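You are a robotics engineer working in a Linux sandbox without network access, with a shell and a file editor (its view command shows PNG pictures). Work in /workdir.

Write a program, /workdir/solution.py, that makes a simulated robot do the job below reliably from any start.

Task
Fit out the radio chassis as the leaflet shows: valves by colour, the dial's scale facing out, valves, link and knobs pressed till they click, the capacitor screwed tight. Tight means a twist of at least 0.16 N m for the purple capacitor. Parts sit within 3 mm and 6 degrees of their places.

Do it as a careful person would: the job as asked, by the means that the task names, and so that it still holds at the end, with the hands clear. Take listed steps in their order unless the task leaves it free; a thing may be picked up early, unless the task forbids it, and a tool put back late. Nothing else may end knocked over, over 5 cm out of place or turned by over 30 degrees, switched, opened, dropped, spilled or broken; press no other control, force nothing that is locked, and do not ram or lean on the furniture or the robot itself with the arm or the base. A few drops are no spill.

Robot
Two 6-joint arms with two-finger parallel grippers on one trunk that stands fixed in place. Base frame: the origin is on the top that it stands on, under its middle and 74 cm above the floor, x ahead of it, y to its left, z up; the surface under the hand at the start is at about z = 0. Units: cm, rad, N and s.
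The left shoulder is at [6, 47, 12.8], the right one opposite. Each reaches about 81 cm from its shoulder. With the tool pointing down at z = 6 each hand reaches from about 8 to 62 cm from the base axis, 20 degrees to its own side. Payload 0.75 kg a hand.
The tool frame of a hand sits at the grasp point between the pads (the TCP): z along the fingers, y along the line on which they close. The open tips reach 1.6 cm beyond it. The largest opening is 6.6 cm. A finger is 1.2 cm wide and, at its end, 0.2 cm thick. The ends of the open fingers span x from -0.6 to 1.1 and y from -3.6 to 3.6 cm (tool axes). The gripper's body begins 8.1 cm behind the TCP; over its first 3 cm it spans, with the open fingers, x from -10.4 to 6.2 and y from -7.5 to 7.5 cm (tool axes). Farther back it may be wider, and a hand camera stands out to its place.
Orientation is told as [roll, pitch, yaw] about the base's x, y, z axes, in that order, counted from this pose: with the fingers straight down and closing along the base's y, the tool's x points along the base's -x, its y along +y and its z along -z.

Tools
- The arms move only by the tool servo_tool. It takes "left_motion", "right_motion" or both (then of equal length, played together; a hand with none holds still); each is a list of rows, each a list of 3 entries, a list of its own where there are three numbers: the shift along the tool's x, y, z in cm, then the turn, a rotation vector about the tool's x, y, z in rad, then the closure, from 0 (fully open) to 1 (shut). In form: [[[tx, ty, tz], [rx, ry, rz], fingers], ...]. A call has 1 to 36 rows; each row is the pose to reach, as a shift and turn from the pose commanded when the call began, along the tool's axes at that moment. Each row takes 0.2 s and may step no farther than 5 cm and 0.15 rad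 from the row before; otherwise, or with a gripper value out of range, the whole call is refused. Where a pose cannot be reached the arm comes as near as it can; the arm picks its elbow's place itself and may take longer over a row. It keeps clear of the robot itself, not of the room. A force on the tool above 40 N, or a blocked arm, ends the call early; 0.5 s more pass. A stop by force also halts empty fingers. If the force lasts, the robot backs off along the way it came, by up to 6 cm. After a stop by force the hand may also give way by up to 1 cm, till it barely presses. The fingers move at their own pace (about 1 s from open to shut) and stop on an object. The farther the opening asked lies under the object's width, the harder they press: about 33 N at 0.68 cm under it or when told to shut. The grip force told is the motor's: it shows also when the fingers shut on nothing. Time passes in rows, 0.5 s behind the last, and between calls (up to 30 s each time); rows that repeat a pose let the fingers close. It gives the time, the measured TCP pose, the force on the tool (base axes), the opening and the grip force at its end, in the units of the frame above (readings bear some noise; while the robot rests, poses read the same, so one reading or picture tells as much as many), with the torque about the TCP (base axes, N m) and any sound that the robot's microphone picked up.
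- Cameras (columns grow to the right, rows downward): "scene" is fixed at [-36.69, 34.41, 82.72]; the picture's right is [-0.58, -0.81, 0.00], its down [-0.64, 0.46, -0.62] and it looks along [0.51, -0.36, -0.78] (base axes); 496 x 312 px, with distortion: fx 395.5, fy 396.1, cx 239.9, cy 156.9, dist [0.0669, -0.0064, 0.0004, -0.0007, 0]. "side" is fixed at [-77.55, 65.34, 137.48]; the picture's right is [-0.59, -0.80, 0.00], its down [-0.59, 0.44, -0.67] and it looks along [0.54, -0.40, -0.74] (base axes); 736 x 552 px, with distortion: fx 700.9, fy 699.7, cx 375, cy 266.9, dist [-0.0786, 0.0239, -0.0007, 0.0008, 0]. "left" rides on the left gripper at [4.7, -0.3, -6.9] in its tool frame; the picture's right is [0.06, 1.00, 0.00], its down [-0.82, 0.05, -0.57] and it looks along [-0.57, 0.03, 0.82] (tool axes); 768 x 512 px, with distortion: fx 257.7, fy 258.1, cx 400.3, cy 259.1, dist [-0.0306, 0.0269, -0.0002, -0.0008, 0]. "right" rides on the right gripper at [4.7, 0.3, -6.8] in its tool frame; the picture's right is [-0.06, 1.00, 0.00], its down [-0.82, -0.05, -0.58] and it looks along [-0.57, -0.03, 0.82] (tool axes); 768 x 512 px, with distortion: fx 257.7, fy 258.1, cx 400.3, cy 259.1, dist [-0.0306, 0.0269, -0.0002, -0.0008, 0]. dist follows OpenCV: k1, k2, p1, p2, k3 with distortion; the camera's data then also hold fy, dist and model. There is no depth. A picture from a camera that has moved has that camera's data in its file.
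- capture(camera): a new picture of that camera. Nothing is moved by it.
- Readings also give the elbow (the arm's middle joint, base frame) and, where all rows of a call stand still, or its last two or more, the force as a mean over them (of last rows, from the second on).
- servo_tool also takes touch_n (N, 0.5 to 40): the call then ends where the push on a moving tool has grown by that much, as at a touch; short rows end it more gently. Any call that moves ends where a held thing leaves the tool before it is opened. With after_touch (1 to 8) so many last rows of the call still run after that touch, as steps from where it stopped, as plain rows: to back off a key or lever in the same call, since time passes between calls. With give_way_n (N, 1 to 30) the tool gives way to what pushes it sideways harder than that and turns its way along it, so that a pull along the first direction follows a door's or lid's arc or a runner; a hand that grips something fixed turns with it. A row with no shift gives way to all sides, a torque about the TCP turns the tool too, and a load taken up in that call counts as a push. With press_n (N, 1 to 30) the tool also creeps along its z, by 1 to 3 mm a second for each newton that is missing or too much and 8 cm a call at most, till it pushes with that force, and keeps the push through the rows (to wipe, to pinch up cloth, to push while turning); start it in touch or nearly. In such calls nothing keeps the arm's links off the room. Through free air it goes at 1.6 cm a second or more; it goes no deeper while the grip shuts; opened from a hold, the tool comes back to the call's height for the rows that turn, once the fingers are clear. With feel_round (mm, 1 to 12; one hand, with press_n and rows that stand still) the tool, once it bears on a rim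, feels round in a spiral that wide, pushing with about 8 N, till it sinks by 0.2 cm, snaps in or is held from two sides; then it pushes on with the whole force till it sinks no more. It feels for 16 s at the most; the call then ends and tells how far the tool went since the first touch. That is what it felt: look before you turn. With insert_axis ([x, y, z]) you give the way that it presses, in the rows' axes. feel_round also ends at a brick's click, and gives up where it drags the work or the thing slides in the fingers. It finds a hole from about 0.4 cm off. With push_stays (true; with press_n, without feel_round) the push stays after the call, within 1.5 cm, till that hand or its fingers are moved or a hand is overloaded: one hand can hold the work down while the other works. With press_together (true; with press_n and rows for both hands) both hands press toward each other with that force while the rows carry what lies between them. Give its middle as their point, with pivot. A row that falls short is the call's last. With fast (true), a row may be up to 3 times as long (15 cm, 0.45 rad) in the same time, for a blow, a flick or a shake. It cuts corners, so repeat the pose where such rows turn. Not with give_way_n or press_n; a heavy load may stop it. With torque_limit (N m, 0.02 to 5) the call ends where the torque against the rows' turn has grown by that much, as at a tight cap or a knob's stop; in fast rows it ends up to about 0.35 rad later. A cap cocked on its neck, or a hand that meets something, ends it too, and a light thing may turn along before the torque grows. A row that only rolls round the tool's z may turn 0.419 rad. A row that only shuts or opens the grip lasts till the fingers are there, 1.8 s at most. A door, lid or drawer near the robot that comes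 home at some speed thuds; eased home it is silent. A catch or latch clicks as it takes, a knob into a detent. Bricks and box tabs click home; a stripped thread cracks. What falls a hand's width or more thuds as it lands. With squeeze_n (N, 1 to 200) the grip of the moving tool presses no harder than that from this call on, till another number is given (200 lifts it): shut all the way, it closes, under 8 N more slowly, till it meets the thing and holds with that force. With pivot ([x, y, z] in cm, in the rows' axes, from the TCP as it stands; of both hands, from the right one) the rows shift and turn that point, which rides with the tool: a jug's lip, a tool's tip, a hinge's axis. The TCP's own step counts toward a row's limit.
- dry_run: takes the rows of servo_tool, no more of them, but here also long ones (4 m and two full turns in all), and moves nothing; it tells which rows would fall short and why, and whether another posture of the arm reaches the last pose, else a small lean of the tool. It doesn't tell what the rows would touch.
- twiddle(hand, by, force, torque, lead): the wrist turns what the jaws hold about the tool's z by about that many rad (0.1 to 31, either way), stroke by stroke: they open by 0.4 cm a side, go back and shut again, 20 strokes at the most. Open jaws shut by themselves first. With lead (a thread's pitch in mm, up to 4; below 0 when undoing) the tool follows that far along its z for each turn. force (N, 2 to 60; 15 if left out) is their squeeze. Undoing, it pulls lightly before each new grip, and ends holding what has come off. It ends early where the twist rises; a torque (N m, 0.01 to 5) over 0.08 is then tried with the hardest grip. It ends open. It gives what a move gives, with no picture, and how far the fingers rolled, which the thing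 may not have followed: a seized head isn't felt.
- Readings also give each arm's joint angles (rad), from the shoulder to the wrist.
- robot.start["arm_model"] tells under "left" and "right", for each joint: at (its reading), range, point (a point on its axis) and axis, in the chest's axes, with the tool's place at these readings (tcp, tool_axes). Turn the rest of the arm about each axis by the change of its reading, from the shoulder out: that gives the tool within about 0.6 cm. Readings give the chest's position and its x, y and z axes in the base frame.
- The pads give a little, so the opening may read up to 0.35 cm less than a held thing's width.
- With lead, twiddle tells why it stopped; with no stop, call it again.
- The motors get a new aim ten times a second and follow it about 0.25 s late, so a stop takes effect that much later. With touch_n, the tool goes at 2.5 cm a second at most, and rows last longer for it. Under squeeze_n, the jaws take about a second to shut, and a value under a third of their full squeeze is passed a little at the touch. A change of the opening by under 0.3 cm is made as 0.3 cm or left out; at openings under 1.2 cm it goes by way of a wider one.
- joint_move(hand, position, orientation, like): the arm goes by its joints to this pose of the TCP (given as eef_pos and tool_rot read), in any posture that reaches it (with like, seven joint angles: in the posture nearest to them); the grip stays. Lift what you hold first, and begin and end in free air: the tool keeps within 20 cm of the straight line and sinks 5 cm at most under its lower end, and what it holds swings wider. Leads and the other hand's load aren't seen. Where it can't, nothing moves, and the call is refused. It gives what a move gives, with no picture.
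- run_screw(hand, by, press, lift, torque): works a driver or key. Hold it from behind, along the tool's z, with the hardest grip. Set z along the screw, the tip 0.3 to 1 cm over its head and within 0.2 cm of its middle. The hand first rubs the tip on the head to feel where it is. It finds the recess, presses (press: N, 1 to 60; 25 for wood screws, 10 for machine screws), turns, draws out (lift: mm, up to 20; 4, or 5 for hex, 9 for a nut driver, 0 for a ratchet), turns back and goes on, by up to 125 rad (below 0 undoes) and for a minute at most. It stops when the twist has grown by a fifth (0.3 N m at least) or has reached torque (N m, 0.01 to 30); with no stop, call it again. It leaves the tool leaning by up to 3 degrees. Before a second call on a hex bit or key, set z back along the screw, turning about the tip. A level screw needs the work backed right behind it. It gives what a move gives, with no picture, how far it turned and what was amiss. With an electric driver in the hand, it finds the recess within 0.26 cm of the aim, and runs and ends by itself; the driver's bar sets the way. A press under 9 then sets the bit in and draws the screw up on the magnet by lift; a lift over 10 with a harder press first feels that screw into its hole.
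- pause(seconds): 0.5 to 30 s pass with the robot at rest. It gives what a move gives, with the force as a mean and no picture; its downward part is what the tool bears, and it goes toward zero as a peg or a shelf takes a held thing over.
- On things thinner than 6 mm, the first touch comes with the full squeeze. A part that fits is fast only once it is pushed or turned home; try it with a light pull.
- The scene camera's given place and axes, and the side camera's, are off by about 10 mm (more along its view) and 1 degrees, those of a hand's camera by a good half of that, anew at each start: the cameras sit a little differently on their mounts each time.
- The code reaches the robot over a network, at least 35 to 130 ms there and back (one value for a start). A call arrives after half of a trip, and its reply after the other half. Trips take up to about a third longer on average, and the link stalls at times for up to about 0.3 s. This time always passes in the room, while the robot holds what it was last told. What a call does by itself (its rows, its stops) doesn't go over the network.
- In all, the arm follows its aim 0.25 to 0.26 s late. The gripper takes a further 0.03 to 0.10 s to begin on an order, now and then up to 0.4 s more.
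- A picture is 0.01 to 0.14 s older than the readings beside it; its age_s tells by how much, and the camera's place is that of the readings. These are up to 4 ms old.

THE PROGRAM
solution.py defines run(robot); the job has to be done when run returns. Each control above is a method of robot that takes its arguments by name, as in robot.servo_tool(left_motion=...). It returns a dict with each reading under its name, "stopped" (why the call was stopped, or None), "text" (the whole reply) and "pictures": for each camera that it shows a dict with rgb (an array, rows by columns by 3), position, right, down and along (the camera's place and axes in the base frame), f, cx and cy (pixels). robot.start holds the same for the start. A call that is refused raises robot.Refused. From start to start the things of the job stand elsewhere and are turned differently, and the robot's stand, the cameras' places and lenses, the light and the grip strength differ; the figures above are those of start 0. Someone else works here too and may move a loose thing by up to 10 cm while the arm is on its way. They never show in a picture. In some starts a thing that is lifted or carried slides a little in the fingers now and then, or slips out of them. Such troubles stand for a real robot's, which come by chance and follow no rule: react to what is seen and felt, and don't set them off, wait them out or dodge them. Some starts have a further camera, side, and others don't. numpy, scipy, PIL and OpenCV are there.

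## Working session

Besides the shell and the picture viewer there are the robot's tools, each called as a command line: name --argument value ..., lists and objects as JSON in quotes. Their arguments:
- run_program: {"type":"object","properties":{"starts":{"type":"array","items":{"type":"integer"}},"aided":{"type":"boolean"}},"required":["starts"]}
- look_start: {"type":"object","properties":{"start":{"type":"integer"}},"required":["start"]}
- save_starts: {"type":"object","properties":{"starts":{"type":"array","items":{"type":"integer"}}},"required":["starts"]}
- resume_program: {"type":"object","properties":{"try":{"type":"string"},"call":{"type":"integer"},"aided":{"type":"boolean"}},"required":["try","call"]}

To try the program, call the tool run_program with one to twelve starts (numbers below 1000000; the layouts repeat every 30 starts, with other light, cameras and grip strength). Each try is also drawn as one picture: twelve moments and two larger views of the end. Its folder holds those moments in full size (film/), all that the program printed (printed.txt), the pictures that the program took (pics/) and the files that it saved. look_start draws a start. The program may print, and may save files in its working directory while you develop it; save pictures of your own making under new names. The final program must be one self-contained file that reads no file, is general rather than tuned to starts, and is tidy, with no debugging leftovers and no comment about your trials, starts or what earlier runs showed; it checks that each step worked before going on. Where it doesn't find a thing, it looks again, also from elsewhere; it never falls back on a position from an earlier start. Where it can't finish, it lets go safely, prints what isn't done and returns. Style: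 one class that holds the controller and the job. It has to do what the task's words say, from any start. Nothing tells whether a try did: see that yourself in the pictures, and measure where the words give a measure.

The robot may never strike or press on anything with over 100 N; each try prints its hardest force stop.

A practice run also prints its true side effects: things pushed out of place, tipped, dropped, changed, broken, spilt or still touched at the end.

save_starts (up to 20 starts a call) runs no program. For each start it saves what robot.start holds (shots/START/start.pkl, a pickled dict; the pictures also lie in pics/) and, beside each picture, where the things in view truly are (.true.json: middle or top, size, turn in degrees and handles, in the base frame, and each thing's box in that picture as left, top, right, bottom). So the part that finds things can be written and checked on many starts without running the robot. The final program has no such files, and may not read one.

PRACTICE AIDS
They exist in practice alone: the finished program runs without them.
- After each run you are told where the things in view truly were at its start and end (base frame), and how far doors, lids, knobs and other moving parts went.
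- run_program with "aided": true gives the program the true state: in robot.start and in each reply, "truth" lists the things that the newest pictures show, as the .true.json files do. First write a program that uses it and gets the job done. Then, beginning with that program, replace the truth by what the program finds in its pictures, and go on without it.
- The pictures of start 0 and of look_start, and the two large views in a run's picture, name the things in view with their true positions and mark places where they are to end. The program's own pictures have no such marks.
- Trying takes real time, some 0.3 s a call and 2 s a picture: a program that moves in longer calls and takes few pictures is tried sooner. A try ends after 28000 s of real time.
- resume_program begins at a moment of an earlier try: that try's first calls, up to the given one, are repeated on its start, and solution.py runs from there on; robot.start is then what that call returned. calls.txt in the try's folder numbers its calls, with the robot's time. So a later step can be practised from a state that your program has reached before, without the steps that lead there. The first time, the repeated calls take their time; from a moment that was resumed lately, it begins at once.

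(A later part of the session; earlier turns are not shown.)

run_program --starts '[0,1,2,4,9,13]' --aided true

```text
start 0: the program ran to its end; ended at 352 s after 215 calls; force stops 0; side effects: none; picture: runs/022_start0/film.png
truly, at the start (base frame, cm): copper valve shield middle [3.0, 23.7, 3.3], turned -117.0 degrees; square coil can middle [31.8, -20.0, 2.9], turned -96.0 degrees; square coil can middle [24.5, -24.5, 2.9], turned -68.0 degrees; tuning dial plate middle [16.6, -32.8, 3.4], turned -101.0 degrees; red radio valve middle [22.4, 27.7, 4.8], turned -94.0 degrees; yellow radio valve middle [29.0, 33.4, 5.4], turned -94.0 degrees; green radio valve middle [22.9, 33.8, 4.5], turned -94.0 degrees; blue radio valve middle [28.2, 21.1, 5.2], turned -94.0 degrees; white radio valve middle [28.6, 27.2, 5.8], turned -94.0 degrees; voltage link middle [22.0, 21.5, 2.5], turned -94.0 degrees; purple capacitor middle [34.2, -30.1, 3.0], turned -115.0 degrees; radio knob middle [8.7, -22.3, 1.0], turned -96.0 degrees; radio knob middle [16.9, -20.2, 1.0], turned -98.0 degrees; radio knob middle [5.0, -30.0, 1.0], turned -110.0 degrees; radio chassis middle [19.0, 0.0, 4.6], turned -90.0 degrees; radio leaflet middle [49.4, 0.7, 13.3], turned -77.0 degrees
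truly, at the end (base frame, cm): copper valve shield middle [3.1, 20.3, 1.9], turned -95.0 degrees; square coil can middle [31.8, -20.0, 2.9], turned -96.0 degrees; square coil can middle [28.6, -34.3, 1.6], turned 106.0 degrees; tuning dial plate middle [16.6, -32.8, 3.4], turned -101.0 degrees; red radio valve middle [22.4, 27.7, 4.8], turned -94.0 degrees; yellow radio valve middle [29.0, 33.4, 5.4], turned -94.0 degrees; green radio valve middle [22.9, 33.8, 4.5], turned -94.0 degrees; blue radio valve middle [28.2, 21.1, 5.2], turned -94.0 degrees; white radio valve middle [28.6, 27.2, 5.8], turned -94.0 degrees; voltage link middle [22.0, 21.5, 2.5], turned -94.0 degrees; purple capacitor middle [33.6, -31.5, 1.6], turned 107.0 degrees; radio knob middle [8.7, -22.3, 1.0], turned -96.0 degrees; radio knob middle [16.9, -20.2, 1.0], turned -98.0 degrees; radio knob middle [5.0, -30.0, 1.0], turned -110.0 degrees; dial block middle [16.6, -32.8, 1.0], turned -101.0 degrees; valve block middle [25.5, 27.5, 1.0], turned -94.0 degrees
The chassis is fitted out.

start 1: the program ran to its end; ended at 427 s after 248 calls; force stops 0; side effects: none; picture: runs/022_start1/film.png
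truly, at the start (base frame, cm): copper valve shield middle [9.2, 20.4, 3.3], turned -109.0 degrees; square coil can middle [27.2, -22.3, 2.9], turned -89.0 degrees; square coil can middle [26.9, -29.5, 2.9], turned -66.0 degrees; tuning dial plate middle [17.9, -30.7, 3.4], turned -99.0 degrees; red radio valve middle [18.8, 36.2, 4.8], turned -108.0 degrees; yellow radio valve middle [26.6, 40.2, 5.4], turned -108.0 degrees; green radio valve middle [20.7, 42.1, 4.5], turned -108.0 degrees; blue radio valve middle [22.8, 28.4, 5.2], turned -108.0 degrees; white radio valve middle [24.7, 34.3, 5.8], turned -108.0 degrees; voltage link middle [16.9, 30.3, 2.5], turned -108.0 degrees; purple capacitor middle [34.1, -35.6, 3.0], turned -63.0 degrees; radio knob middle [9.0, -20.9, 1.0], turned -86.0 degrees; radio knob middle [10.5, -26.6, 1.0], turned -128.0 degrees; radio knob middle [1.1, -33.6, 1.0], turned -63.0 degrees; radio leaflet middle [45.2, -8.5, 13.3], turned -85.0 degrees; radio chassis middle [19.0, 0.0, 4.6], turned -90.0 degrees
truly, at the end (base frame, cm): copper valve shield middle [7.9, 21.7, 1.9], turned 74.0 degrees; square coil can middle [27.2, -22.3, 2.9], turned -89.0 degrees; square coil can middle [26.9, -29.5, 2.9], turned -66.0 degrees; tuning dial plate middle [17.9, -30.7, 3.4], turned -99.0 degrees; red radio valve middle [36.1, 29.4, 1.4], turned -91.0 degrees; yellow radio valve middle [26.6, 40.2, 5.4], turned -108.0 degrees; green radio valve middle [20.7, 42.1, 4.5], turned -108.0 degrees; blue radio valve middle [22.8, 28.4, 5.2], turned -108.0 degrees; white radio valve middle [24.7, 34.3, 5.8], turned -108.0 degrees; voltage link middle [16.9, 30.3, 2.5], turned -108.0 degrees; purple capacitor middle [37.3, -31.7, 1.6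], turned 11.0 degrees; radio knob middle [5.8, -20.3, 1.4], turned 70.0 degrees; radio knob middle [10.5, -26.6, 1.0], turned -128.0 degrees; radio knob middle [1.1, -33.6, 1.0], turned -63.0 degrees; valve block middle [21.7, 35.2, 1.0], turned -108.0 degrees; dial block middle [17.9, -30.7, 1.0], turned -99.0 degrees
The chassis is fitted out.

start 2: the program ran to its end; ended at 450 s after 273 calls; force stops 0; side effects: none; picture: runs/022_start2/film.png
truly, at the start (base frame, cm): copper valve shield middle [10.2, 20.5, 3.3], turned -109.0 degrees; square coil can middle [29.6, -20.3, 2.9], turned -70.0 degrees; square coil can middle [25.7, -28.1, 2.9], turned -83.0 degrees; tuning dial plate middle [19.1, -27.0, 3.4], turned -90.0 degrees; red radio valve middle [21.4, 33.3, 4.8], turned -98.0 degrees; yellow radio valve middle [28.5, 38.5, 5.4], turned -98.0 degrees; green radio valve middle [22.4, 39.4, 4.5], turned -98.0 degrees; blue radio valve middle [26.7, 26.2, 5.2], turned -98.0 degrees; white radio valve middle [27.6, 32.4, 5.8], turned -98.0 degrees; voltage link middle [20.5, 27.2, 2.5], turned -98.0 degrees; purple capacitor middle [24.1, -37.5, 3.0], turned -94.0 degrees; radio knob middle [2.2, -23.8, 1.0], turned -113.0 degrees; radio knob middle [11.2, -30.0, 1.0], turned -55.0 degrees; radio knob middle [11.7, -23.9, 1.0], turned -94.0 degrees; radio leaflet middle [48.9, -5.8, 13.3], turned -104.0 degrees; radio chassis middle [19.0, 0.0, 4.6], turned -90.0 degrees
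truly, at the end (base frame, cm): copper valve shield middle [3.0, 25.6, 1.8], turned -75.0 degrees; square coil can middle [29.6, -20.3, 2.9], turned -70.0 degrees; square coil can middle [30.0, -36.1, 1.6], turned -165.0 degrees; tuning dial plate middle [19.1, -27.0, 3.4], turned -90.0 degrees; red radio valve middle [36.4, 31.1, 1.4], turned -103.0 degrees; yellow radio valve middle [28.5, 38.5, 5.4], turned -98.0 degrees; green radio valve middle [22.4, 39.4, 4.5], turned -98.0 degrees; blue radio valve middle [26.7, 26.2, 5.2], turned -98.0 degrees; white radio valve middle [27.6, 32.4, 5.8], turned -98.0 degrees; voltage link middle [31.8, 20.8, 1.3], turned -63.0 degrees; purple capacitor middle [24.1, -37.5, 3.0], turned -94.0 degrees; radio knob middle [2.2, -23.8, 1.0], turned -113.0 degrees; radio knob middle [11.2, -30.0, 1.0], turned -55.0 degrees; radio knob middle [5.2, -16.6, 1.4], turned 77.0 degrees; valve block middle [24.5, 32.8, 1.0], turned -98.0 degrees; dial block middle [19.1, -27.0, 1.0], turned -90.0 degrees
The chassis is fitted out.

start 4: the program ran to its end; ended at 337 s after 180 calls; force stops 0; side effects: none; picture: runs/022_start4/film.png
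truly, at the start (base frame, cm): copper valve shield middle [-0.3, 18.5, 3.3], turned -80.0 degrees; square coil can middle [24.1, -20.2, 2.9], turned -105.0 degrees; square coil can middle [30.2, -34.6, 2.9], turned -72.0 degrees; tuning dial plate middle [16.8, -26.5, 3.4], turned -94.0 degrees; red radio valve middle [19.2, 28.1, 4.8], turned -78.0 degrees; yellow radio valve middle [24.0, 35.5, 5.4], turned -78.0 degrees; green radio valve middle [17.9, 34.1, 4.5], turned -78.0 degrees; blue radio valve middle [26.6, 23.3, 5.2], turned -78.0 degrees; white radio valve middle [25.3, 29.4, 5.8], turned -78.0 degrees; voltage link middle [20.6, 22.0, 2.5], turned -78.0 degrees; purple capacitor middle [27.1, -40.6, 3.0], turned -95.0 degrees; radio knob middle [-1.6, -19.3, 1.0], turned -84.0 degrees; radio knob middle [2.8, -29.8, 1.0], turned -121.0 degrees; radio knob middle [9.0, -27.1, 1.0], turned -64.0 degrees; radio leaflet middle [44.0, -1.4, 13.3], turned -90.0 degrees; radio chassis middle [19.0, 0.0, 4.6], turned -90.0 degrees
truly, at the end (base frame, cm): copper valve shield middle [5.1, 21.2, 1.9], turned 68.0 degrees; square coil can middle [24.1, -20.2, 2.9], turned -105.0 degrees; square coil can middle [25.6, -29.2, 2.9], turned -72.0 degrees; tuning dial plate middle [16.8, -26.5, 3.4], turned -94.0 degrees; red radio valve middle [19.2, 28.1, 4.8], turned -78.0 degrees; yellow radio valve middle [24.0, 35.5, 5.4], turned -78.0 degrees; green radio valve middle [17.9, 34.1, 4.5], turned -78.0 degrees; blue radio valve middle [26.6, 23.3, 5.2], turned -78.0 degrees; white radio valve middle [25.3, 29.4, 5.8], turned -78.0 degrees; voltage link middle [20.6, 22.0, 2.5], turned -78.0 degrees; purple capacitor middle [29.8, -45.4, 1.6], turned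 -153.0 degrees; radio knob middle [-1.6, -19.3, 1.0], turned -84.0 degrees; radio knob middle [2.8, -29.8, 1.0], turned -121.0 degrees; radio knob middle [12.3, -26.1, 1.4], turned 90.0 degrees; valve block middle [22.3, 28.7, 1.0], turned -78.0 degrees; dial block middle [16.8, -26.5, 1.0], turned -94.0 degrees
The chassis is fitted out.

start 9: the program ran to its end; ended at 432 s after 228 calls; force stops 0; side effects: none; picture: runs/022_start9/film.png
truly, at the start (base frame, cm): copper valve shield middle [4.8, 22.4, 3.3], turned -106.0 degrees; square coil can middle [30.3, -22.3, 2.9], turned -114.0 degrees; square coil can middle [27.8, -35.2, 2.9], turned -88.0 degrees; tuning dial plate middle [19.5, -28.2, 3.4], turned -109.0 degrees; red radio valve middle [17.8, 30.0, 4.8], turned -91.0 degrees; yellow radio valve middle [24.1, 36.1, 5.4], turned -91.0 degrees; green radio valve middle [17.9, 36.2, 4.5], turned -91.0 degrees; blue radio valve middle [23.9, 23.7, 5.2], turned -91.0 degrees; white radio valve middle [24.0, 29.9, 5.8], turned -91.0 degrees; voltage link middle [17.7, 23.8, 2.5], turned -91.0 degrees; purple capacitor middle [35.3, -37.9, 3.0], turned -127.0 degrees; radio knob middle [5.2, -17.8, 1.0], turned -115.0 degrees; radio knob middle [6.6, -26.1, 1.0], turned -61.0 degrees; radio knob middle [20.3, -40.3, 1.0], turned -67.0 degrees; radio leaflet middle [42.0, 7.6, 13.3], turned -84.0 degrees; radio chassis middle [19.0, 0.0, 4.6], turned -90.0 degrees
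truly, at the end (base frame, cm): copper valve shield middle [2.8, 25.6, 1.9], turned -45.0 degrees; square coil can middle [30.3, -22.3, 2.9], turned -114.0 degrees; square coil can middle [24.5, -35.2, 1.6], turned -140.0 degrees; tuning dial plate middle [19.5, -28.2, 3.4], turned -109.0 degrees; red radio valve middle [17.8, 30.0, 4.8], turned -91.0 degrees; yellow radio valve middle [24.1, 36.1, 5.4], turned -91.0 degrees; green radio valve middle [17.9, 36.2, 4.5], turned -91.0 degrees; blue radio valve middle [23.9, 23.7, 5.2], turned -91.0 degrees; white radio valve middle [24.0, 29.9, 5.8], turned -91.0 degrees; voltage link middle [17.7, 23.8, 2.5], turned -91.0 degrees; purple capacitor middle [34.1, -42.0, 1.6], turned -119.0 degrees; radio knob middle [5.2, -17.8, 1.0], turned -115.0 degrees; radio knob middle [2.9, -26.7, 1.4], turned 91.0 degrees; radio knob middle [20.3, -40.3, 1.0], turned -67.0 degrees; valve block middle [20.9, 29.9, 1.0], turned -91.0 degrees; dial block middle [19.5, -28.2, 1.0], turned -109.0 degrees
The chassis is fitted out.

start 13: the program ran to its end; ended at 352 s after 207 calls; force stops 0; side effects: none; picture: runs/022_start13/film.png
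truly, at the start (base frame, cm): copper valve shield middle [11.7, 28.0, 3.3], turned -126.0 degrees; square coil can middle [27.2, -24.0, 2.9], turned -86.0 degrees; square coil can middle [29.2, -32.2, 2.9], turned -113.0 degrees; tuning dial plate middle [19.2, -25.4, 3.4], turned -80.0 degrees; red radio valve middle [20.3, 28.6, 4.8], turned -93.0 degrees; yellow radio valve middle [26.8, 34.5, 5.4], turned -93.0 degrees; green radio valve middle [20.6, 34.8, 4.5], turned -93.0 degrees; blue radio valve middle [26.2, 22.1, 5.2], turned -93.0 degrees; white radio valve middle [26.5, 28.3, 5.8], turned -93.0 degrees; voltage link middle [20.0, 22.4, 2.5], turned -93.0 degrees; purple capacitor middle [38.9, -39.1, 3.0], turned -85.0 degrees; radio knob middle [1.6, -16.0, 1.0], turned -74.0 degrees; radio knob middle [8.1, -27.2, 1.0], turned -115.0 degrees; radio knob middle [14.5, -36.9, 1.0], turned -106.0 degrees; radio chassis middle [19.0, 0.0, 4.6], turned -90.0 degrees; radio leaflet middle [47.0, -6.8, 13.3], turned -77.0 degrees
truly, at the end (base frame, cm): copper valve shield middle [8.8, 30.6, 1.9], turned 139.0 degrees; square coil can middle [27.2, -24.0, 2.9], turned -86.0 degrees; square coil can middle [29.2, -32.2, 2.9], turned -113.0 degrees; tuning dial plate middle [19.2, -25.4, 3.4], turned -80.0 degrees; red radio valve middle [20.3, 28.6, 4.8], turned -93.0 degrees; yellow radio valve middle [26.8, 34.5, 5.4], turned -93.0 degrees; green radio valve middle [20.6, 34.8, 4.5], turned -93.0 degrees; blue radio valve middle [26.2, 22.1, 5.2], turned -93.0 degrees; white radio valve middle [26.5, 28.3, 5.8], turned -93.0 degrees; voltage link middle [20.0, 22.4, 2.5], turned -93.0 degrees; purple capacitor middle [37.4, -41.8, 1.6], turned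 19.0 degrees; radio knob middle [1.6, -16.0, 1.0], turned -74.0 degrees; radio knob middle [8.8, -28.9, 1.4], turned 59.0 degrees; radio knob middle [14.5, -36.9, 1.0], turned -106.0 degrees; valve block middle [23.4, 28.4, 1.0], turned -93.0 degrees; dial block middle [19.2, -25.4, 1.0], turned -80.0 degrees
The chassis is fitted out.
```

```bash
cd /workdir; ls; ls runs | tail -30; wc -l dev/src/*.py dev/*.py; cat solution.py
```

```text
dev
pics
runs
shots
solution.py
start0
v
017_start60
017_start62
018_start19
018_start33
018_start41
018_start45
018_start50
018_start51
018_start53
018_start55
018_start59
018_start62
019_start33
020_start67
020_start70
020_start73
020_start78
020_start80
020_start82
020_start84
020_start86
020_start88
020_start89
021_start89
022_start0
022_start1
022_start13
022_start2
022_start4
022_start9
    84 dev/src/1head.py
    59 dev/src/2geo.py
   124 dev/src/3vis.py
   178 dev/src/3w_look.py
    81 dev/src/4solid.py
   203 dev/src/5arm.py
   196 dev/src/6plan.py
   142 dev/src/7see.py
   147 dev/src/8find.py
   239 dev/src/9job.py
    11 dev/a1.py
     7 dev/a2.py
    11 dev/a3.py
     7 dev/a4.py
    16 dev/a5.py
    20 dev/a6.py
    15 dev/a7.py
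   116 dev/aid.py
    26 dev/ba0.py
    44 dev/ba1.py
    21 dev/ba2.py
    44 dev/ba3.py
     2 dev/build.py
    10 dev/c59.py
    16 dev/ca.py
    20 dev/cam.py
    23 dev/cl.py
    33 dev/col.py
    29 dev/col2.py
   531 dev/core.py
    29 dev/dat.py
    16 dev/de.py
    60 dev/dn.py
    58 dev/dn2.py
    34 dev/dn3.py
    29 dev/ds.py
    11 dev/ds2.py
    14 dev/ds3.py
    19 dev/ds4.py
    37 dev/ds5.py
     9 dev/dset.py
    10 dev/dv.py
    18 dev/e2.py
     8 dev/ed.py
    24 dev/elev.py
    13 dev/fi.py
    42 dev/fi2.py
    21 dev/fr.py
    17 dev/fr2.py
    39 dev/h.py
    10 dev/hm.py
    45 dev/kin.py
    25 dev/knock.py
     4 dev/lay.py
    23 dev/lo.py
    21 dev/lo2.py
    22 dev/lo3.py
    22 dev/lo4.py
    25 dev/ly.py
    13 dev/mont.py
    17 dev/ord.py
    33 dev/pl.py
    12 dev/pr.py
  1453 dev/radio.py
    21 dev/rd.py
    19 dev/rec.py
    23 dev/rf.py
    17 dev/rp.py
    21 dev/rv.py
    15 dev/se.py
    55 dev/sh.py
    25 dev/sk.py
    18 dev/sk2.py
     3 dev/solution_log.py
    11 dev/st.py
    19 dev/sta.py
    24 dev/t1.py
    10 dev/t2.py
    16 dev/t3.py
     9 dev/t4.py
    39 dev/t5.py
    31 dev/t6.py
    12 dev/t7.py
    22 dev/t8.py
    52 dev/t9.py
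    37 dev/vf.py
    62 dev/vis.py
    10 dev/vw.py
    24 dev/wv.py
     8 dev/wv2.py
    95 dev/x1.py
     9 dev/x2.py
     7 dev/x3.py
  5402 total
import sys; sys.path.insert(0,'/workdir/dev')
from knock import *
Knock.last=0; Knock.names=('can','capacitor','shield','knob','red','link')
def run(robot): Knock(robot).work()
```

```bash
cd /workdir; cat dev/src/1head.py dev/src/2geo.py dev/src/3vis.py dev/src/3w_look.py
```

```text
"""Fits out a radio chassis with two light arms and their hand cameras.

Lengths are in cm. Unless told otherwise, poses are 4x4 matrices in the chassis's frame: the
origin is on the table under its middle, x points to its back, y to its left and z up. A part's
own origin is the middle of its foot.
"""
import contextlib
import functools
import itertools
import re
from collections import namedtuple
from types import SimpleNamespace

import cv2
import numpy as np
from scipy.spatial.transform import Rotation

UP = np.array([0.0, 0.0, 1.0])
DOWN = np.diag([-1.0, 1.0, -1.0])          # the tool's axes with the fingers straight down
JOINTS = [0, 1, 3, 4, 5, 6]                # the readings that belong to real joints
STIFFNESS = np.array([70, 260, 265, 45, 115, 10]) * 100.0    # of the joints, N cm / rad
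OPEN = 6.6
PLAY = 1.4                                 # how much wider than a part the fingers open for it
PAD, WRIST = (0.35, 0, 0.8), (0, 0, -20)   # in the tool's axes
REACH = 59.3                               # from shoulder to wrist, a little short of a straight arm
LUMA = np.array([0.299, 0.587, 0.114])
# A finger's outline as its camera sees it (tool axes, y counted from the pad).
FINGER = np.array([[2.02, 2.89, -4.44], [0.91, 0.02, 1.65], [-0.09, -0.02, 1.55], [-3.5, 0.93, -7.51]])

DECK, ROUNDING = 4.2, 0.27                 # the deck's height, and the radius of its edges
SOCKETS = {"red": (0.4, 12.4), "yellow": (0.4, 6.2), "green": (0.4, 0.0), "blue": (0.4, -6.2),
           "white": (0.4, -12.4), "link": (6.8, -5.4)}
COILS = [(6.8, 13.0), (6.8, 6.6)]
STUD = (6.8, 0.4)
SPINDLES = [(-6.2, -3.0), (-6.2, -8.2), (-6.2, -13.4)]
SLOT = (-6.68, 8.0)
FREE_SPOTS = [(-3.3, -3.1), (-3.3, -9.3), (-3.3, 3.1)]       # on the deck, for passing a part to the other hand
VALVES = ("yellow", "green", "red", "white", "blue")        # in the order that leaves a hand the most room
# Colour steps are differences of log RGB, so that neither light nor colour cast changes them.
RING_STEPS = {"red": (-0.33, -0.95, -0.87), "yellow": (0.0, -0.17, -1.0), "green": (-0.82, -0.44, -0.73),
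              "blue": (-0.96, -0.51, 0.15), "white": (0.4, 0.43, 0.55), "link": (-1.2, -1.2, -1.1)}
# Paints are log RGB too, counted from the table's wood. Shiny ones show only where they face up.
PAINTS = {"metal": (0.55, 0.85, 1.08), "brass": (0.25, 0.22, -0.3), "cream": (0.8, 1.03, 1.2),
          "purple": (-0.25, -0.15, 0.75), "black": (-1.2, -1.05, -0.9), "copper": (-0.5, -1.2, -1.6),
          "hollow": (-1.9, -2.0, -1.9), "anode": (-0.58, -0.46, -0.28), "mica": (0.3, 0.55, 0.78),
          "scale": (0.75, 0.92, 0.85), "back": (-1.15, -1.2, -1.25), "strip": (0.4, -0.35, -0.25),
          "paper": (0.85, 1.1, 1.3), "red": (0.15, -0.78, -0.87), "yellow": (0.3, 0.3, -0.55),
          "green": (-0.7, 0.0, -0.33), "blue": (-0.85, -0.27, 0.45), "white": (0.25, 0.5, 0.7)}
SHINY = ("metal", "brass", "cream")
WOOD = np.array([4.51, 4.22, 3.91])
PROFILES = {"capacitor": [(0, 0, "metal"), (1.57, 0, "metal"), (1.6, 1.24, "purple"), (1.58, 5.52, "metal"),
                          (1.6, 5.73, "metal"), (1.41, 6.05, "metal"), (0, 6.05, None)],
            "link": [(0, 1.18, "black"), (1.24, 1.18, "black"), (1.24, 3.22, "black"), (1.04, 3.42, "black"),
                     (0, 3.42, None)],
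            "shield": [(0, 0, "hollow"), (1.85, 0, "copper"), (1.87, 6.5, None), (1.6, 6.57, "hollow"), (0, 6.57, None)],
            "knob": [(0, 0, "cream"), (1.46, 0, "cream"), (1.46, 1.84, "cream"), (0.79, 2.07, "brass"), (0, 2.07, None)]}
# How a loose part is sought: by a paint, that paint's height, and the height of the part's foot on its stand.
SIGNS = {"dial": ("strip", 6.1, 0.6), "can": ("metal", 5.8, 0), "capacitor": ("purple", 3.5, 0), "knob": ("cream", 2, 0),
         "shield": ("hollow", 6, 0), "link": ("black", 2.5, 0.9),
         **{name: (name, 2.8, 0.9) for name in ("red", "yellow", "green", "blue", "white")}}
STEPS = [*(("can", place) for place in COILS), ("capacitor", STUD), *((name, SOCKETS[name]) for name in ("link", *VALVES)),
         ("shield", SOCKETS["green"]), ("dial", SLOT), *(("knob", place) for place in SPINDLES)]
SEEN, FAINT = 0.27, 0.19                   # the least rating of a part in plain view, and of one where it is expected
LEANING = np.array([[0.891, 0, 0.454, 0], [0, 1, 0, 0], [-0.454, 0, 0.891, 0], [0, 0, 0, 1]])      # the leaflet's face

# hold: where the pads take the part, above its foot; gap: the opening when it is held there;
# hover, spring and seat: the foot's height over its place, where its catch begins, and when home;
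# turns: in how many ways round it may be taken and set.
Kind = namedtuple("Kind", "width length height hold gap hover spring seat turns leans")
SOME, MUCH = (0, 0.15, -0.15, 0.28, -0.28, 0.38, 0.46, -0.42), (0, -0.15, 0.2, -0.3, 0.4, -0.45, 0.55, -0.6, 0.65, 0.75)
STEEP = (0.8, 0.95, 1.1, 1.35, 1.57, -0.8, -0.92, -1.3, -1.57)       # for a part that lies on its side
KINDS = {"can": Kind(3.1, 3.1, 5.8, 4.2, 2.96, 9.7, None, 4.2, 4, SOME),
         "capacitor": Kind(3.2, 3.2, 6.0, 4.2, 3.08, 6.5, None, 4.8, 24, SOME),
         "link": Kind(2.5, 2.5, 3.4, 2.6, 2.35, 6.4, 5.05, 4.5, 24, SOME),
         "red": Kind(3.0, 3.0, 8.0, 4.2, 2.7, 6.4, 5.05, 4.5, 24, SOME),
         "yellow": Kind(3.4, 3.4, 9.2, 4.2, 2.8, 6.4, 5.05, 4.5, 24, SOME),
         "green": Kind(3.0, 3.0, 7.4, 4.2, 2.7, 6.4, 5.05, 4.5, 24, SOME),
         "blue": Kind(3.0, 3.0, 8.8, 4.2, 2.7, 6.4, 5.05, 4.5, 24, SOME),
         "white": Kind(3.4, 3.4, 9.9, 4.2, 2.8, 6.4, 5.05, 4.5, 24, SOME),
         "shield": Kind(3.8, 3.8, 6.6, 4.7, 3.69, 12.5, None, 4.4, 24, SOME),
         "dial": Kind(0.4, 12.0, 5.5, 4.1, 0.27, 8.6, None, 4.2, 1, MUCH),
         "knob": Kind(2.9, 2.9, 2.0, 1.35, 2.7, 6.4, 5.2, 4.7, 24, MUCH)}


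class Trouble(Exception):
    """A step did not work."""


class Lost(Trouble):
    """A part is not where it was thought to be."""


def frame(place=(0, 0, 0), axes=np.eye(3)):
    pose = np.eye(4)
    pose[:3, :3], pose[:3, 3] = axes, place
    return pose


def spin(vector):
    return cv2.Rodrigues(np.asarray(vector, float))[0]


def step(six):
    return frame(six[:3], spin(six[3:]))


def six(pose):
    return np.r_[pose[:3, 3], Rotation.from_matrix(pose[:3, :3]).as_rotvec()]


def inverse(pose):
    return frame(-pose[:3, 3] @ pose[:3, :3], pose[:3, :3].T)


def apply(pose, points):
    return np.asarray(points, float) @ pose[:3, :3].T + pose[:3, 3]


def shifted(pose, shift):
    return frame(shift) @ pose


def upright(x, y, z, yaw=0.0):
    return frame((x, y, z), spin((0, 0, yaw)))


def tool(place, yaw=0.0, lean=0.0):
    """A tool pose. With a positive lean the fingers point ahead and the camera is on the low side."""
    return frame(place, spin((0, 0, yaw)) @ spin((0, -lean, 0)) @ DOWN)


def heading(pose):
    return np.arctan2(-pose[0, 1], pose[1, 1])


def lying(pose):
    return pose[2, 2] < 0.5


def grid(*axes):
    return np.stack(np.meshgrid(*axes, indexing="ij"), -1).reshape(-1, len(axes))


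# Outlines are rows of: point (3), direction (3), colour step from right to left (3), weight.

def edges(points, directions, colour=None, weight=1.0):
    rows = np.empty((len(points), 10))
    rows[:, :3], rows[:, 3:6], rows[:, 9] = points, directions, weight
    rows[:, 6:9] = np.nan if colour is None else colour
    return rows


def circle(centre, radius, count, colour=None, weight=1.0):
    angle = np.arange(count) * 2 * np.pi / count
    out = np.c_[np.cos(angle), np.sin(angle), 0 * angle]
    return edges(np.asarray(centre) + radius * out, np.cross(UP, out), colour, weight)


def line(start, end, count, colour=None, weight=1.0):
    start, way = np.asarray(start, float), np.subtract(end, start)
    along = (np.arange(count)[:, None] + 1) / (count + 1)
    return edges(start + along * way, way / np.linalg.norm(way), colour, weight)


def chassis_outline(eye):
    rows = []
    for name, place in SOCKETS.items():
        ring = circle((*place, DECK + 0.2), 2.35, 48, RING_STEPS[name], 0.3 if name == "yellow" else 1)
        ring[:, 2] -= 0.2 * (((ring[:, :2] - place) * (eye[:2] - ring[:, :2])).sum(1) > 0)
        top = ring[:, :3] + (eye - ring[:, :3]) * 1.4 / (eye[2] - DECK)
        rows.append(ring[np.linalg.norm(top[:, :2] - place, axis=1) > 1.65])
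    rows.append(circle((*STUD, DECK + 0.2), 1.19, 24, (-1.2, -1.5, -1.7)))
    corners = np.array([[1, 1, 1], [-1, 1, 1], [-1, -1, 1], [1, -1, 1]]) * (np.array([9.5, 16, DECK]) - ROUNDING)
    for ends in np.stack([corners, np.roll(corners, -1, 0)], 1):
        rim = np.cross(ends[1] - ends[0], eye - ends[0])
        if rim[2] > 0:
            rows.append(line(*(ends + ROUNDING * rim / np.linalg.norm(rim)), 24, (0.65, 0.9, 1.05)))
    rows += [circle((*place, DECK + 0.25), 0.73, 10, (-0.25, -0.45, -1.0), 0.3) for place in SPINDLES]
    return np.vstack(rows)


def finger_outline(gap):
    rows = []
    for side in (1, -1):
        corners = ((FINGER + (0, gap / 2, 0)) * (1, side, 1))[::side]
        for start, end in zip(corners, corners[1:]):
            rows.append(line(start, end, 4 + int(3 * np.linalg.norm(end - start)), (-1.3, -1.2, -1.1)))
    return np.vstack(rows)


def develop(shot):
    """A picture without lens distortion, ready for measuring."""
    focal = np.array([shot["f"], shot.get("fy", shot["f"])])
    centre = np.array([shot["cx"], shot["cy"]])
    matrix = np.array([[focal[0], 0, centre[0]], [0, focal[1], centre[1]], [0, 0, 1]])
    height, width = shot["rgb"].shape[:2]
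    across, down = cv2.initUndistortRectifyMap(matrix, np.array(shot.get("dist", [0] * 5), float), None,
                                               matrix, (width, height), cv2.CV_32FC1)
    rgb = cv2.remap(np.ascontiguousarray(shot["rgb"]), across, down, cv2.INTER_CUBIC)
    left, _, right = np.linalg.svd(np.array([shot["right"], shot["down"], shot["along"]]).T)
    clear = (across > 2) & (across < width - 3) & (down > 2) & (down < height - 3)
    rgb = cv2.GaussianBlur(rgb.astype(np.float32), (0, 0), 0.7)
    logs = np.log(rgb + 8) - WOOD.astype(np.float32)
    wood = logs[clear & (logs.std(2) < 0.1) & (abs(logs[..., 1]) < 0.7)]
    return SimpleNamespace(rgb=rgb, logs=logs - wood.sum(0) / np.float32(len(wood) + 10000), focal=focal, centre=centre,
                           clear=clear.astype(np.uint8), told=frame(shot["position"], left @ right))


def pixels(picture, points):
    """Where points given in the camera's axes lie in its picture."""
    return points[..., :2] / np.maximum(points[..., 2:], 0.3) * picture.focal + picture.centre


def sample(image, where):
    flat = np.clip(where, -9, 4000).astype(np.float32).reshape(-1, 2)
    padded = np.concatenate([flat, np.zeros((-len(flat) % 1024 + 1024, 2), np.float32)]).reshape(-1, 1024, 2)
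    values = cv2.remap(image, padded, None, cv2.INTER_LINEAR).reshape(-1, *image.shape[2:])
    return values[:len(flat)].reshape(*where.shape[:-1], *image.shape[2:])


def find_edges(picture, pose, rows, reach):
    """Seeks each outline point across its edge. pose leads into the camera's axes."""
    at = pixels(picture, apply(pose, rows[:, :3]))
    along = pixels(picture, apply(pose, rows[:, :3] + 0.01 * rows[:, 3:6])) - at
    along /= np.linalg.norm(along, axis=1, keepdims=True) + 1e-12
    across = np.c_[along[:, 1], -along[:, 0]]
    offsets = np.arange(-reach - 2, reach + 2.01, 0.5)
    probes = at[:, None] + offsets[:, None] * across[:, None]
    values = sum(sample(picture.rgb, probes + k * along[:, None]) for k in (-1, 0, 1)) / 3
    logs, wide = np.log(values + 8), values[:, 8:] - values[:, :-8]
    slope = ((values[:, 5:-3] - values[:, 3:-5]) * wide).sum(2) / np.sqrt(3 * (wide ** 2).sum(2) + 1e-6)
    wanted = rows[:, None, 6:9]
    miss = np.linalg.norm(logs[:, 8:] - logs[:, :-8] - wanted, axis=2) / np.linalg.norm(wanted, axis=2)
    near = np.exp(-0.5 * (offsets[4:-4] / reach) ** 2)
    merit = slope * np.clip(2 * (0.85 - np.nan_to_num(miss)), 0, 1) * near
    merit = merit[:, 1:-1] * (slope[:, 1:-1] >= slope[:, 2:]) * (slope[:, 1:-1] >= slope[:, :-2])
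    index, best = np.arange(len(rows)), merit.argmax(1)
    before, peak, after = (slope[index, best + k] for k in range(3))
    fine = np.clip(0.5 * (before - after) / np.minimum(before - 2 * peak + after, -1e-6), -1, 1)
    found = at + (offsets[best + 5] + 0.5 * fine)[:, None] * across
    seen = sample(picture.clear, at) > 0
    return found, across, seen, seen & (merit[index, best] > 2.0) & (sample(picture.clear, found) > 0)


def fit_outline(picture, outline, pose_of, spread, reaches=(6, 4, 3, 2, 2)):
    """Fits the parameters of pose_of (thing to camera), each expected within its spread of zero."""
    spread = np.asarray(spread, float)
    values = np.zeros(len(spread))
    for reach in reaches:
        rows = outline(inverse(pose_of(values))[:3, 3])
        found, across, seen, good = find_edges(picture, pose_of(values), rows, reach)

        def misses(at):
            return ((pixels(picture, apply(pose_of(at), rows[:, :3])) - found) * across).sum(1)

        slopes = np.array([misses(values + 1e-4 * e) - misses(values) for e in np.eye(len(values))]).T / 1e-4
        for _ in range(6):
            miss = misses(values)
            weight = good * rows[:, 9] / (1 + (miss / max(reach / 4, 0.6)) ** 2) ** 2
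            information = slopes.T @ (weight[:, None] * slopes)
            values = values - np.linalg.solve(information + np.diag(spread ** -2),
                                              slopes.T @ (weight * miss) + values / spread ** 2)
    hits = good & (abs(misses(values)) < 1)
    return SimpleNamespace(values=values, information=information, hits=int(hits.sum()),
                           share=hits.sum() / max(seen.sum(), 1))




# A look is a thing's edges: outline rows, and for the face on either side its normal and its paint.
Look = namedtuple("Look", "rows normals colours least sharp")


def body(plan, profile, pose=np.eye(4), pitch=0.4):
    """The edges of a shape whose plan is scaled by a profile of (radius, height, paint of the next face)."""
    corners = apply(pose, [np.c_[radius * plan, np.full(len(plan), z)] for radius, z, _ in profile])
    ahead = np.roll(corners, -1, 1)
    normals = np.cross(ahead[:-1] - corners[1:], ahead[1:] - corners[:-1])
    normals /= np.linalg.norm(normals, axis=2, keepdims=True)
    found = []
    for i, k in np.ndindex(normals.shape[:2]):
        for end, faces in ((ahead[i, k], [(i, k), (i - 1, k)]), (corners[i + 1, k], [(i, k - 1), (i, k)])):
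            length = np.linalg.norm(end - corners[i, k])
            if length > 0.05 and faces[1][0] >= 0:
                sides, paints = [normals[face] for face in faces], [profile[j][2] for j, _ in faces]
                colours = [PAINTS.get(paint, (0, 0, 0)) for paint in paints]
                least = [2 if paint is None else 0.5 if paint in SHINY else -2 for paint in paints]
                sharp = paints[0] != paints[1] or sides[0] @ sides[1] < 0.5
                found += [(row, sides, colours, least, sharp)
                          for row in line(corners[i, k], end, max(1, int(length / pitch)))]
    return found


@functools.cache
def look_of(name):
    disc, square = circle((0, 0, 0), 1.005, 24)[:, :2], np.array([[1, 1], [-1, 1], [-1, -1], [1, -1]])
    if name == "can":
        found = (body(square, [(0, 0, None), (1.52, 0, "metal"), (1.52, 5.79, "metal"), (0, 5.79, None)])
                 + body(disc[::2], [(1, 5.93, "metal"), (0.41, 5.93, "brass"), (0, 5.93, None)]))
    elif name == "dial":
        plate = body(square * (2.75, 5.98), [(0, -0.19, "scale"), (1, -0.19, None), (1, 0.19, "back"), (0, 0.19, None)],
                     frame((0, 0, 2.75), spin((0, np.pi / 2, 0))), 0.3)
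        strip = [(0, 5.05, None), (1, 5.05, "strip"), (1, 5.53, "strip"), (0, 5.53, None)]
        found = ([edge for edge in plate if edge[0][2] > 1.5 and abs(edge[0][1]) > 5.25]
                 + [edge for edge in body(square * (0.237, 5.25), strip) if abs(edge[0][1]) < 5.24]
                 + [edge for edge in body(square * (0.237, 5.25), strip, pitch=0.05) if abs(edge[0][1]) > 5.24 and edge[0][2] > 5.52])
    elif name == "leaflet":
        found = body(square * (15, 21), [(0, -0.1, None), (1, -0.1, None), (1, 0, "paper"), (0, 0, None)],
                     LEANING @ frame((0, 0, 15), spin((0, -np.pi / 2, 0))), 1.5)
    elif name in VALVES:
        top, bulge = KINDS[name].height, KINDS[name].width > 3.2
        found = body(disc, [(0, 1.26, None), (1.47, 1.26, name), (1.47, 3.04, None)], pitch=0.19)
        for radius, low, high, paint in ((0.99, 4.08, 4.09, "mica"), (0.64, 4.08, top - 1.48, "anode"),
                                         (0.97, top - 1.48, top - 1.47, "mica")):
            found += body(disc[::2] * 1.02, [(0, low, None), (radius, low, paint), (radius, high, None)], pitch=0.5)
        cap = [(0, top - 0.65), (0.89, top - 0.65), (0.75, top - 0.35), (0.4, top - 0.15), (0, top - 0.1)]
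        glass = ([(1.71, 0.717 * top), (1.09, top - 1.32), (1.09, top - 0.45), (0.88, top - 0.06)] if bulge
                 else [(1.39, top - 0.47), (1.03, top - 0.22)])
        for profile in (cap, [(1.32, 3.04), *glass, (0, top)]):
            found += body(disc, [(*corner, None) for corner in profile], pitch=0.8)
    else:
        found = body(disc, PROFILES[name])
    return Look(*map(np.array, zip(*found)))


def shown(look, eye):
    """For each edge that shows from eye, which of its two faces are turned that way."""
    faces = ((eye - look.rows[:, :3])[:, None] * look.normals).sum(2) > 0
    return faces & ((faces[:, 0] != faces[:, 1]) | look.sharp)[:, None]


def unlike(picture, points, colours):
    """How far the picture is from the given colours at points in the camera's axes; shade counts less than hue."""
    off = sample(picture.logs, pixels(picture, points)) - colours
    shade = off.mean(-1)
    return 0.5 * (((off ** 2).sum(-1) - 3 * shade ** 2) / 0.25 ** 2 + (shade / 0.55) ** 2)


def probes(picture, rows, into, shifts):
    """Outline points in the camera's axes for each shift, which of them are in view, and a pixel's step to their left."""
    points = apply(into, rows[:, :3])
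    left = np.cross(rows[:, 3:6] @ into[:3, :3].T, points)
    left *= points[:, 2:] / picture.focal[0] / np.linalg.norm(left, axis=1, keepdims=True)
    points = points + (shifts @ picture.pose[:3, :3])[:, None]
    return points, sample(picture.clear, pixels(picture, points)) * (points[..., 2] > 1), left


def match(picture, name, pose, shifts, depth=3):
    """For each shift of pose: how well the paints end at the outline, summed, and the count of its points in view."""
    look, into = look_of(name), inverse(picture.pose) @ pose
    row, side = np.nonzero(shown(look, inverse(into)[:3, 3]) & (look.normals @ pose[2, :3] > look.least))
    points, seen, left = probes(picture, look.rows[row], into, shifts)
    inward, colours = depth * left * (1 - 2 * side)[:, None], np.float32(look.colours[row, side])
    inside, outside = unlike(picture, points + inward, colours), unlike(picture, points - inward, colours)
    return (np.exp(-np.minimum(inside, outside)) * np.tanh(2 * (outside - inside)) * seen).sum(1), seen.sum(1)


def contrast(picture, name, pose, shifts):
    """For each shift of pose: how crisp an edge the picture has along the outline, whatever its colours."""
    look, into = look_of(name), inverse(picture.pose) @ pose
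    points, seen, left = probes(picture, look.rows[shown(look, inverse(into)[:3, 3]).any(1)], into, shifts)
    at = pixels(picture, points)
    across = pixels(picture, points + 1.5 * left) - at
    steps = [np.linalg.norm(sample(picture.logs, at + way) - sample(picture.logs, at - way), axis=2)
             for way in (across, across[..., ::-1] * (1, -1))]
    return ((steps[0] - steps[1]) / (steps[0] + steps[1] + 0.12) * seen).sum(1), seen.sum(1)


def search(pictures, name, rests, key, pitch, area):
    """Tries a look in each of its rests all over an area, wherever the paint of key shows at the height of key.

    Yields the best matches in turn."""
    xs, ys = (np.arange(low, high, pitch) for low, high in area)
    places = grid(xs, ys, [0])

    def widened(values, by):
        return cv2.dilate(values.reshape(len(xs), -1), np.ones((by, by))).ravel()

    hope = np.zeros(len(places))
    for picture in pictures:
        at = apply(inverse(picture.pose), places + key[1] * UP)
        hope += (unlike(picture, at, np.float32(PAINTS[key[0]])) < 0.7) * sample(picture.clear, pixels(picture, at))
    hopeful = np.flatnonzero(widened(hope, 5))
    tiles = places[hopeful, :2] // (16 * pitch) @ (1, 1000)
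    total, count = np.zeros((2, len(rests), len(places)), np.float32)
    for picture, (k, rest) in itertools.product(pictures, enumerate(rests)):
        gain = np.zeros(len(places), np.float32)
        for tile in np.unique(tiles[np.linalg.norm(places[hopeful, :2] - picture.pose[:2, 3], axis=1) < 36]):
            some = hopeful[tiles == tile]
            middle = places[some].mean(0)
            gain[some], points = match(picture, name, shifted(rest, middle), places[some] - middle, 2 + 4 * pitch)
            count[k, some] += points
        total[k] += widened(gain, 3) if pitch < 0.5 else gain
    scores = total / (count + 30) * (count > 0)
    for _ in range(8):
        k, best = np.unravel_index(scores.argmax(), scores.shape)
        yield scores[k, best], shifted(rests[k], places[best])
        scores[:, np.linalg.norm(places - places[best], axis=1) < 2.7] = 0


def in_view(picture, name, pose):
    """What share of a part lies in the free field of a picture."""
    points = apply(inverse(picture.pose) @ pose, part_points(name))
    return (sample(picture.clear, pixels(picture, points)) * (points[:, 2] > 1)).mean()


def rate(picture, name, pose, shifts=np.zeros((1, 3))):
    """For each shift of pose: how well a look matches the picture, from 0 to 1."""
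    gain, count = np.add(match(picture, name, pose, shifts), np.multiply(2, contrast(picture, name, pose, shifts)))
    return gain / (count.max() + 24)


def locate(picture, name, pose, pivot, spread, shifts, turns=((0, 0, 0),), margin=0.0):
    """Fits a look near pose or, if that is better by margin, near the best of some shifts and turns.

    These and spread are in pivot's axes. Gives the pose and its rating."""
    look, reaches = look_of(name), (5, 4, 3, 2)
    if name == "dial":
        picture, reaches = SimpleNamespace(**{**vars(picture), "clear": picture.whole}), (8, 6, *reaches)

    def posed(values):
        return pivot @ step(values) @ inverse(pivot) @ pose

    def fitted(start):
        fit = fit_outline(picture, lambda eye: look.rows[shown(look, eye).any(1)],
                          lambda values: inverse(picture.pose) @ posed(start + values), spread, reaches)
        return posed(start + fit.values), rate(picture, name, posed(start + fit.values))[0]

    coarse = np.array([rate(picture, name, posed((0, 0, 0, *turn)), shifts @ pivot[:3, :3].T) for turn in turns])
    turn, shift = np.unravel_index(coarse.argmax(), coarse.shape)
    near, far = fitted(np.zeros(6)), fitted(np.r_[shifts[shift], turns[turn]])
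    return far if far[1] > near[1] + margin else near


def relocate(picture, name, pose, reach):
    """Seeks a part that stands or lies within reach of pose. Gives its pose and its rating."""
    round_ = KINDS[name].turns > 4 and pose[2, 2] > 0.9
    for pitch, yaw in ((reach / 9, 0.09), (0.06, 0.03)):
        steps = np.arange(-9, 10) * pitch
        pivot = frame(apply(pose, KINDS[name].height / 2 * UP), spin((0, 0, heading(pose))))
        pose, rating = locate(picture, name, pose, pivot, [0.3, 0.3, 0.12, 1e-5, 1e-5, 1e-5 if round_ else 0.05],
                              grid(steps, steps, [0]), grid([0], [0], [0] if round_ else np.arange(-2, 3) * yaw))
    return pose, rating
```

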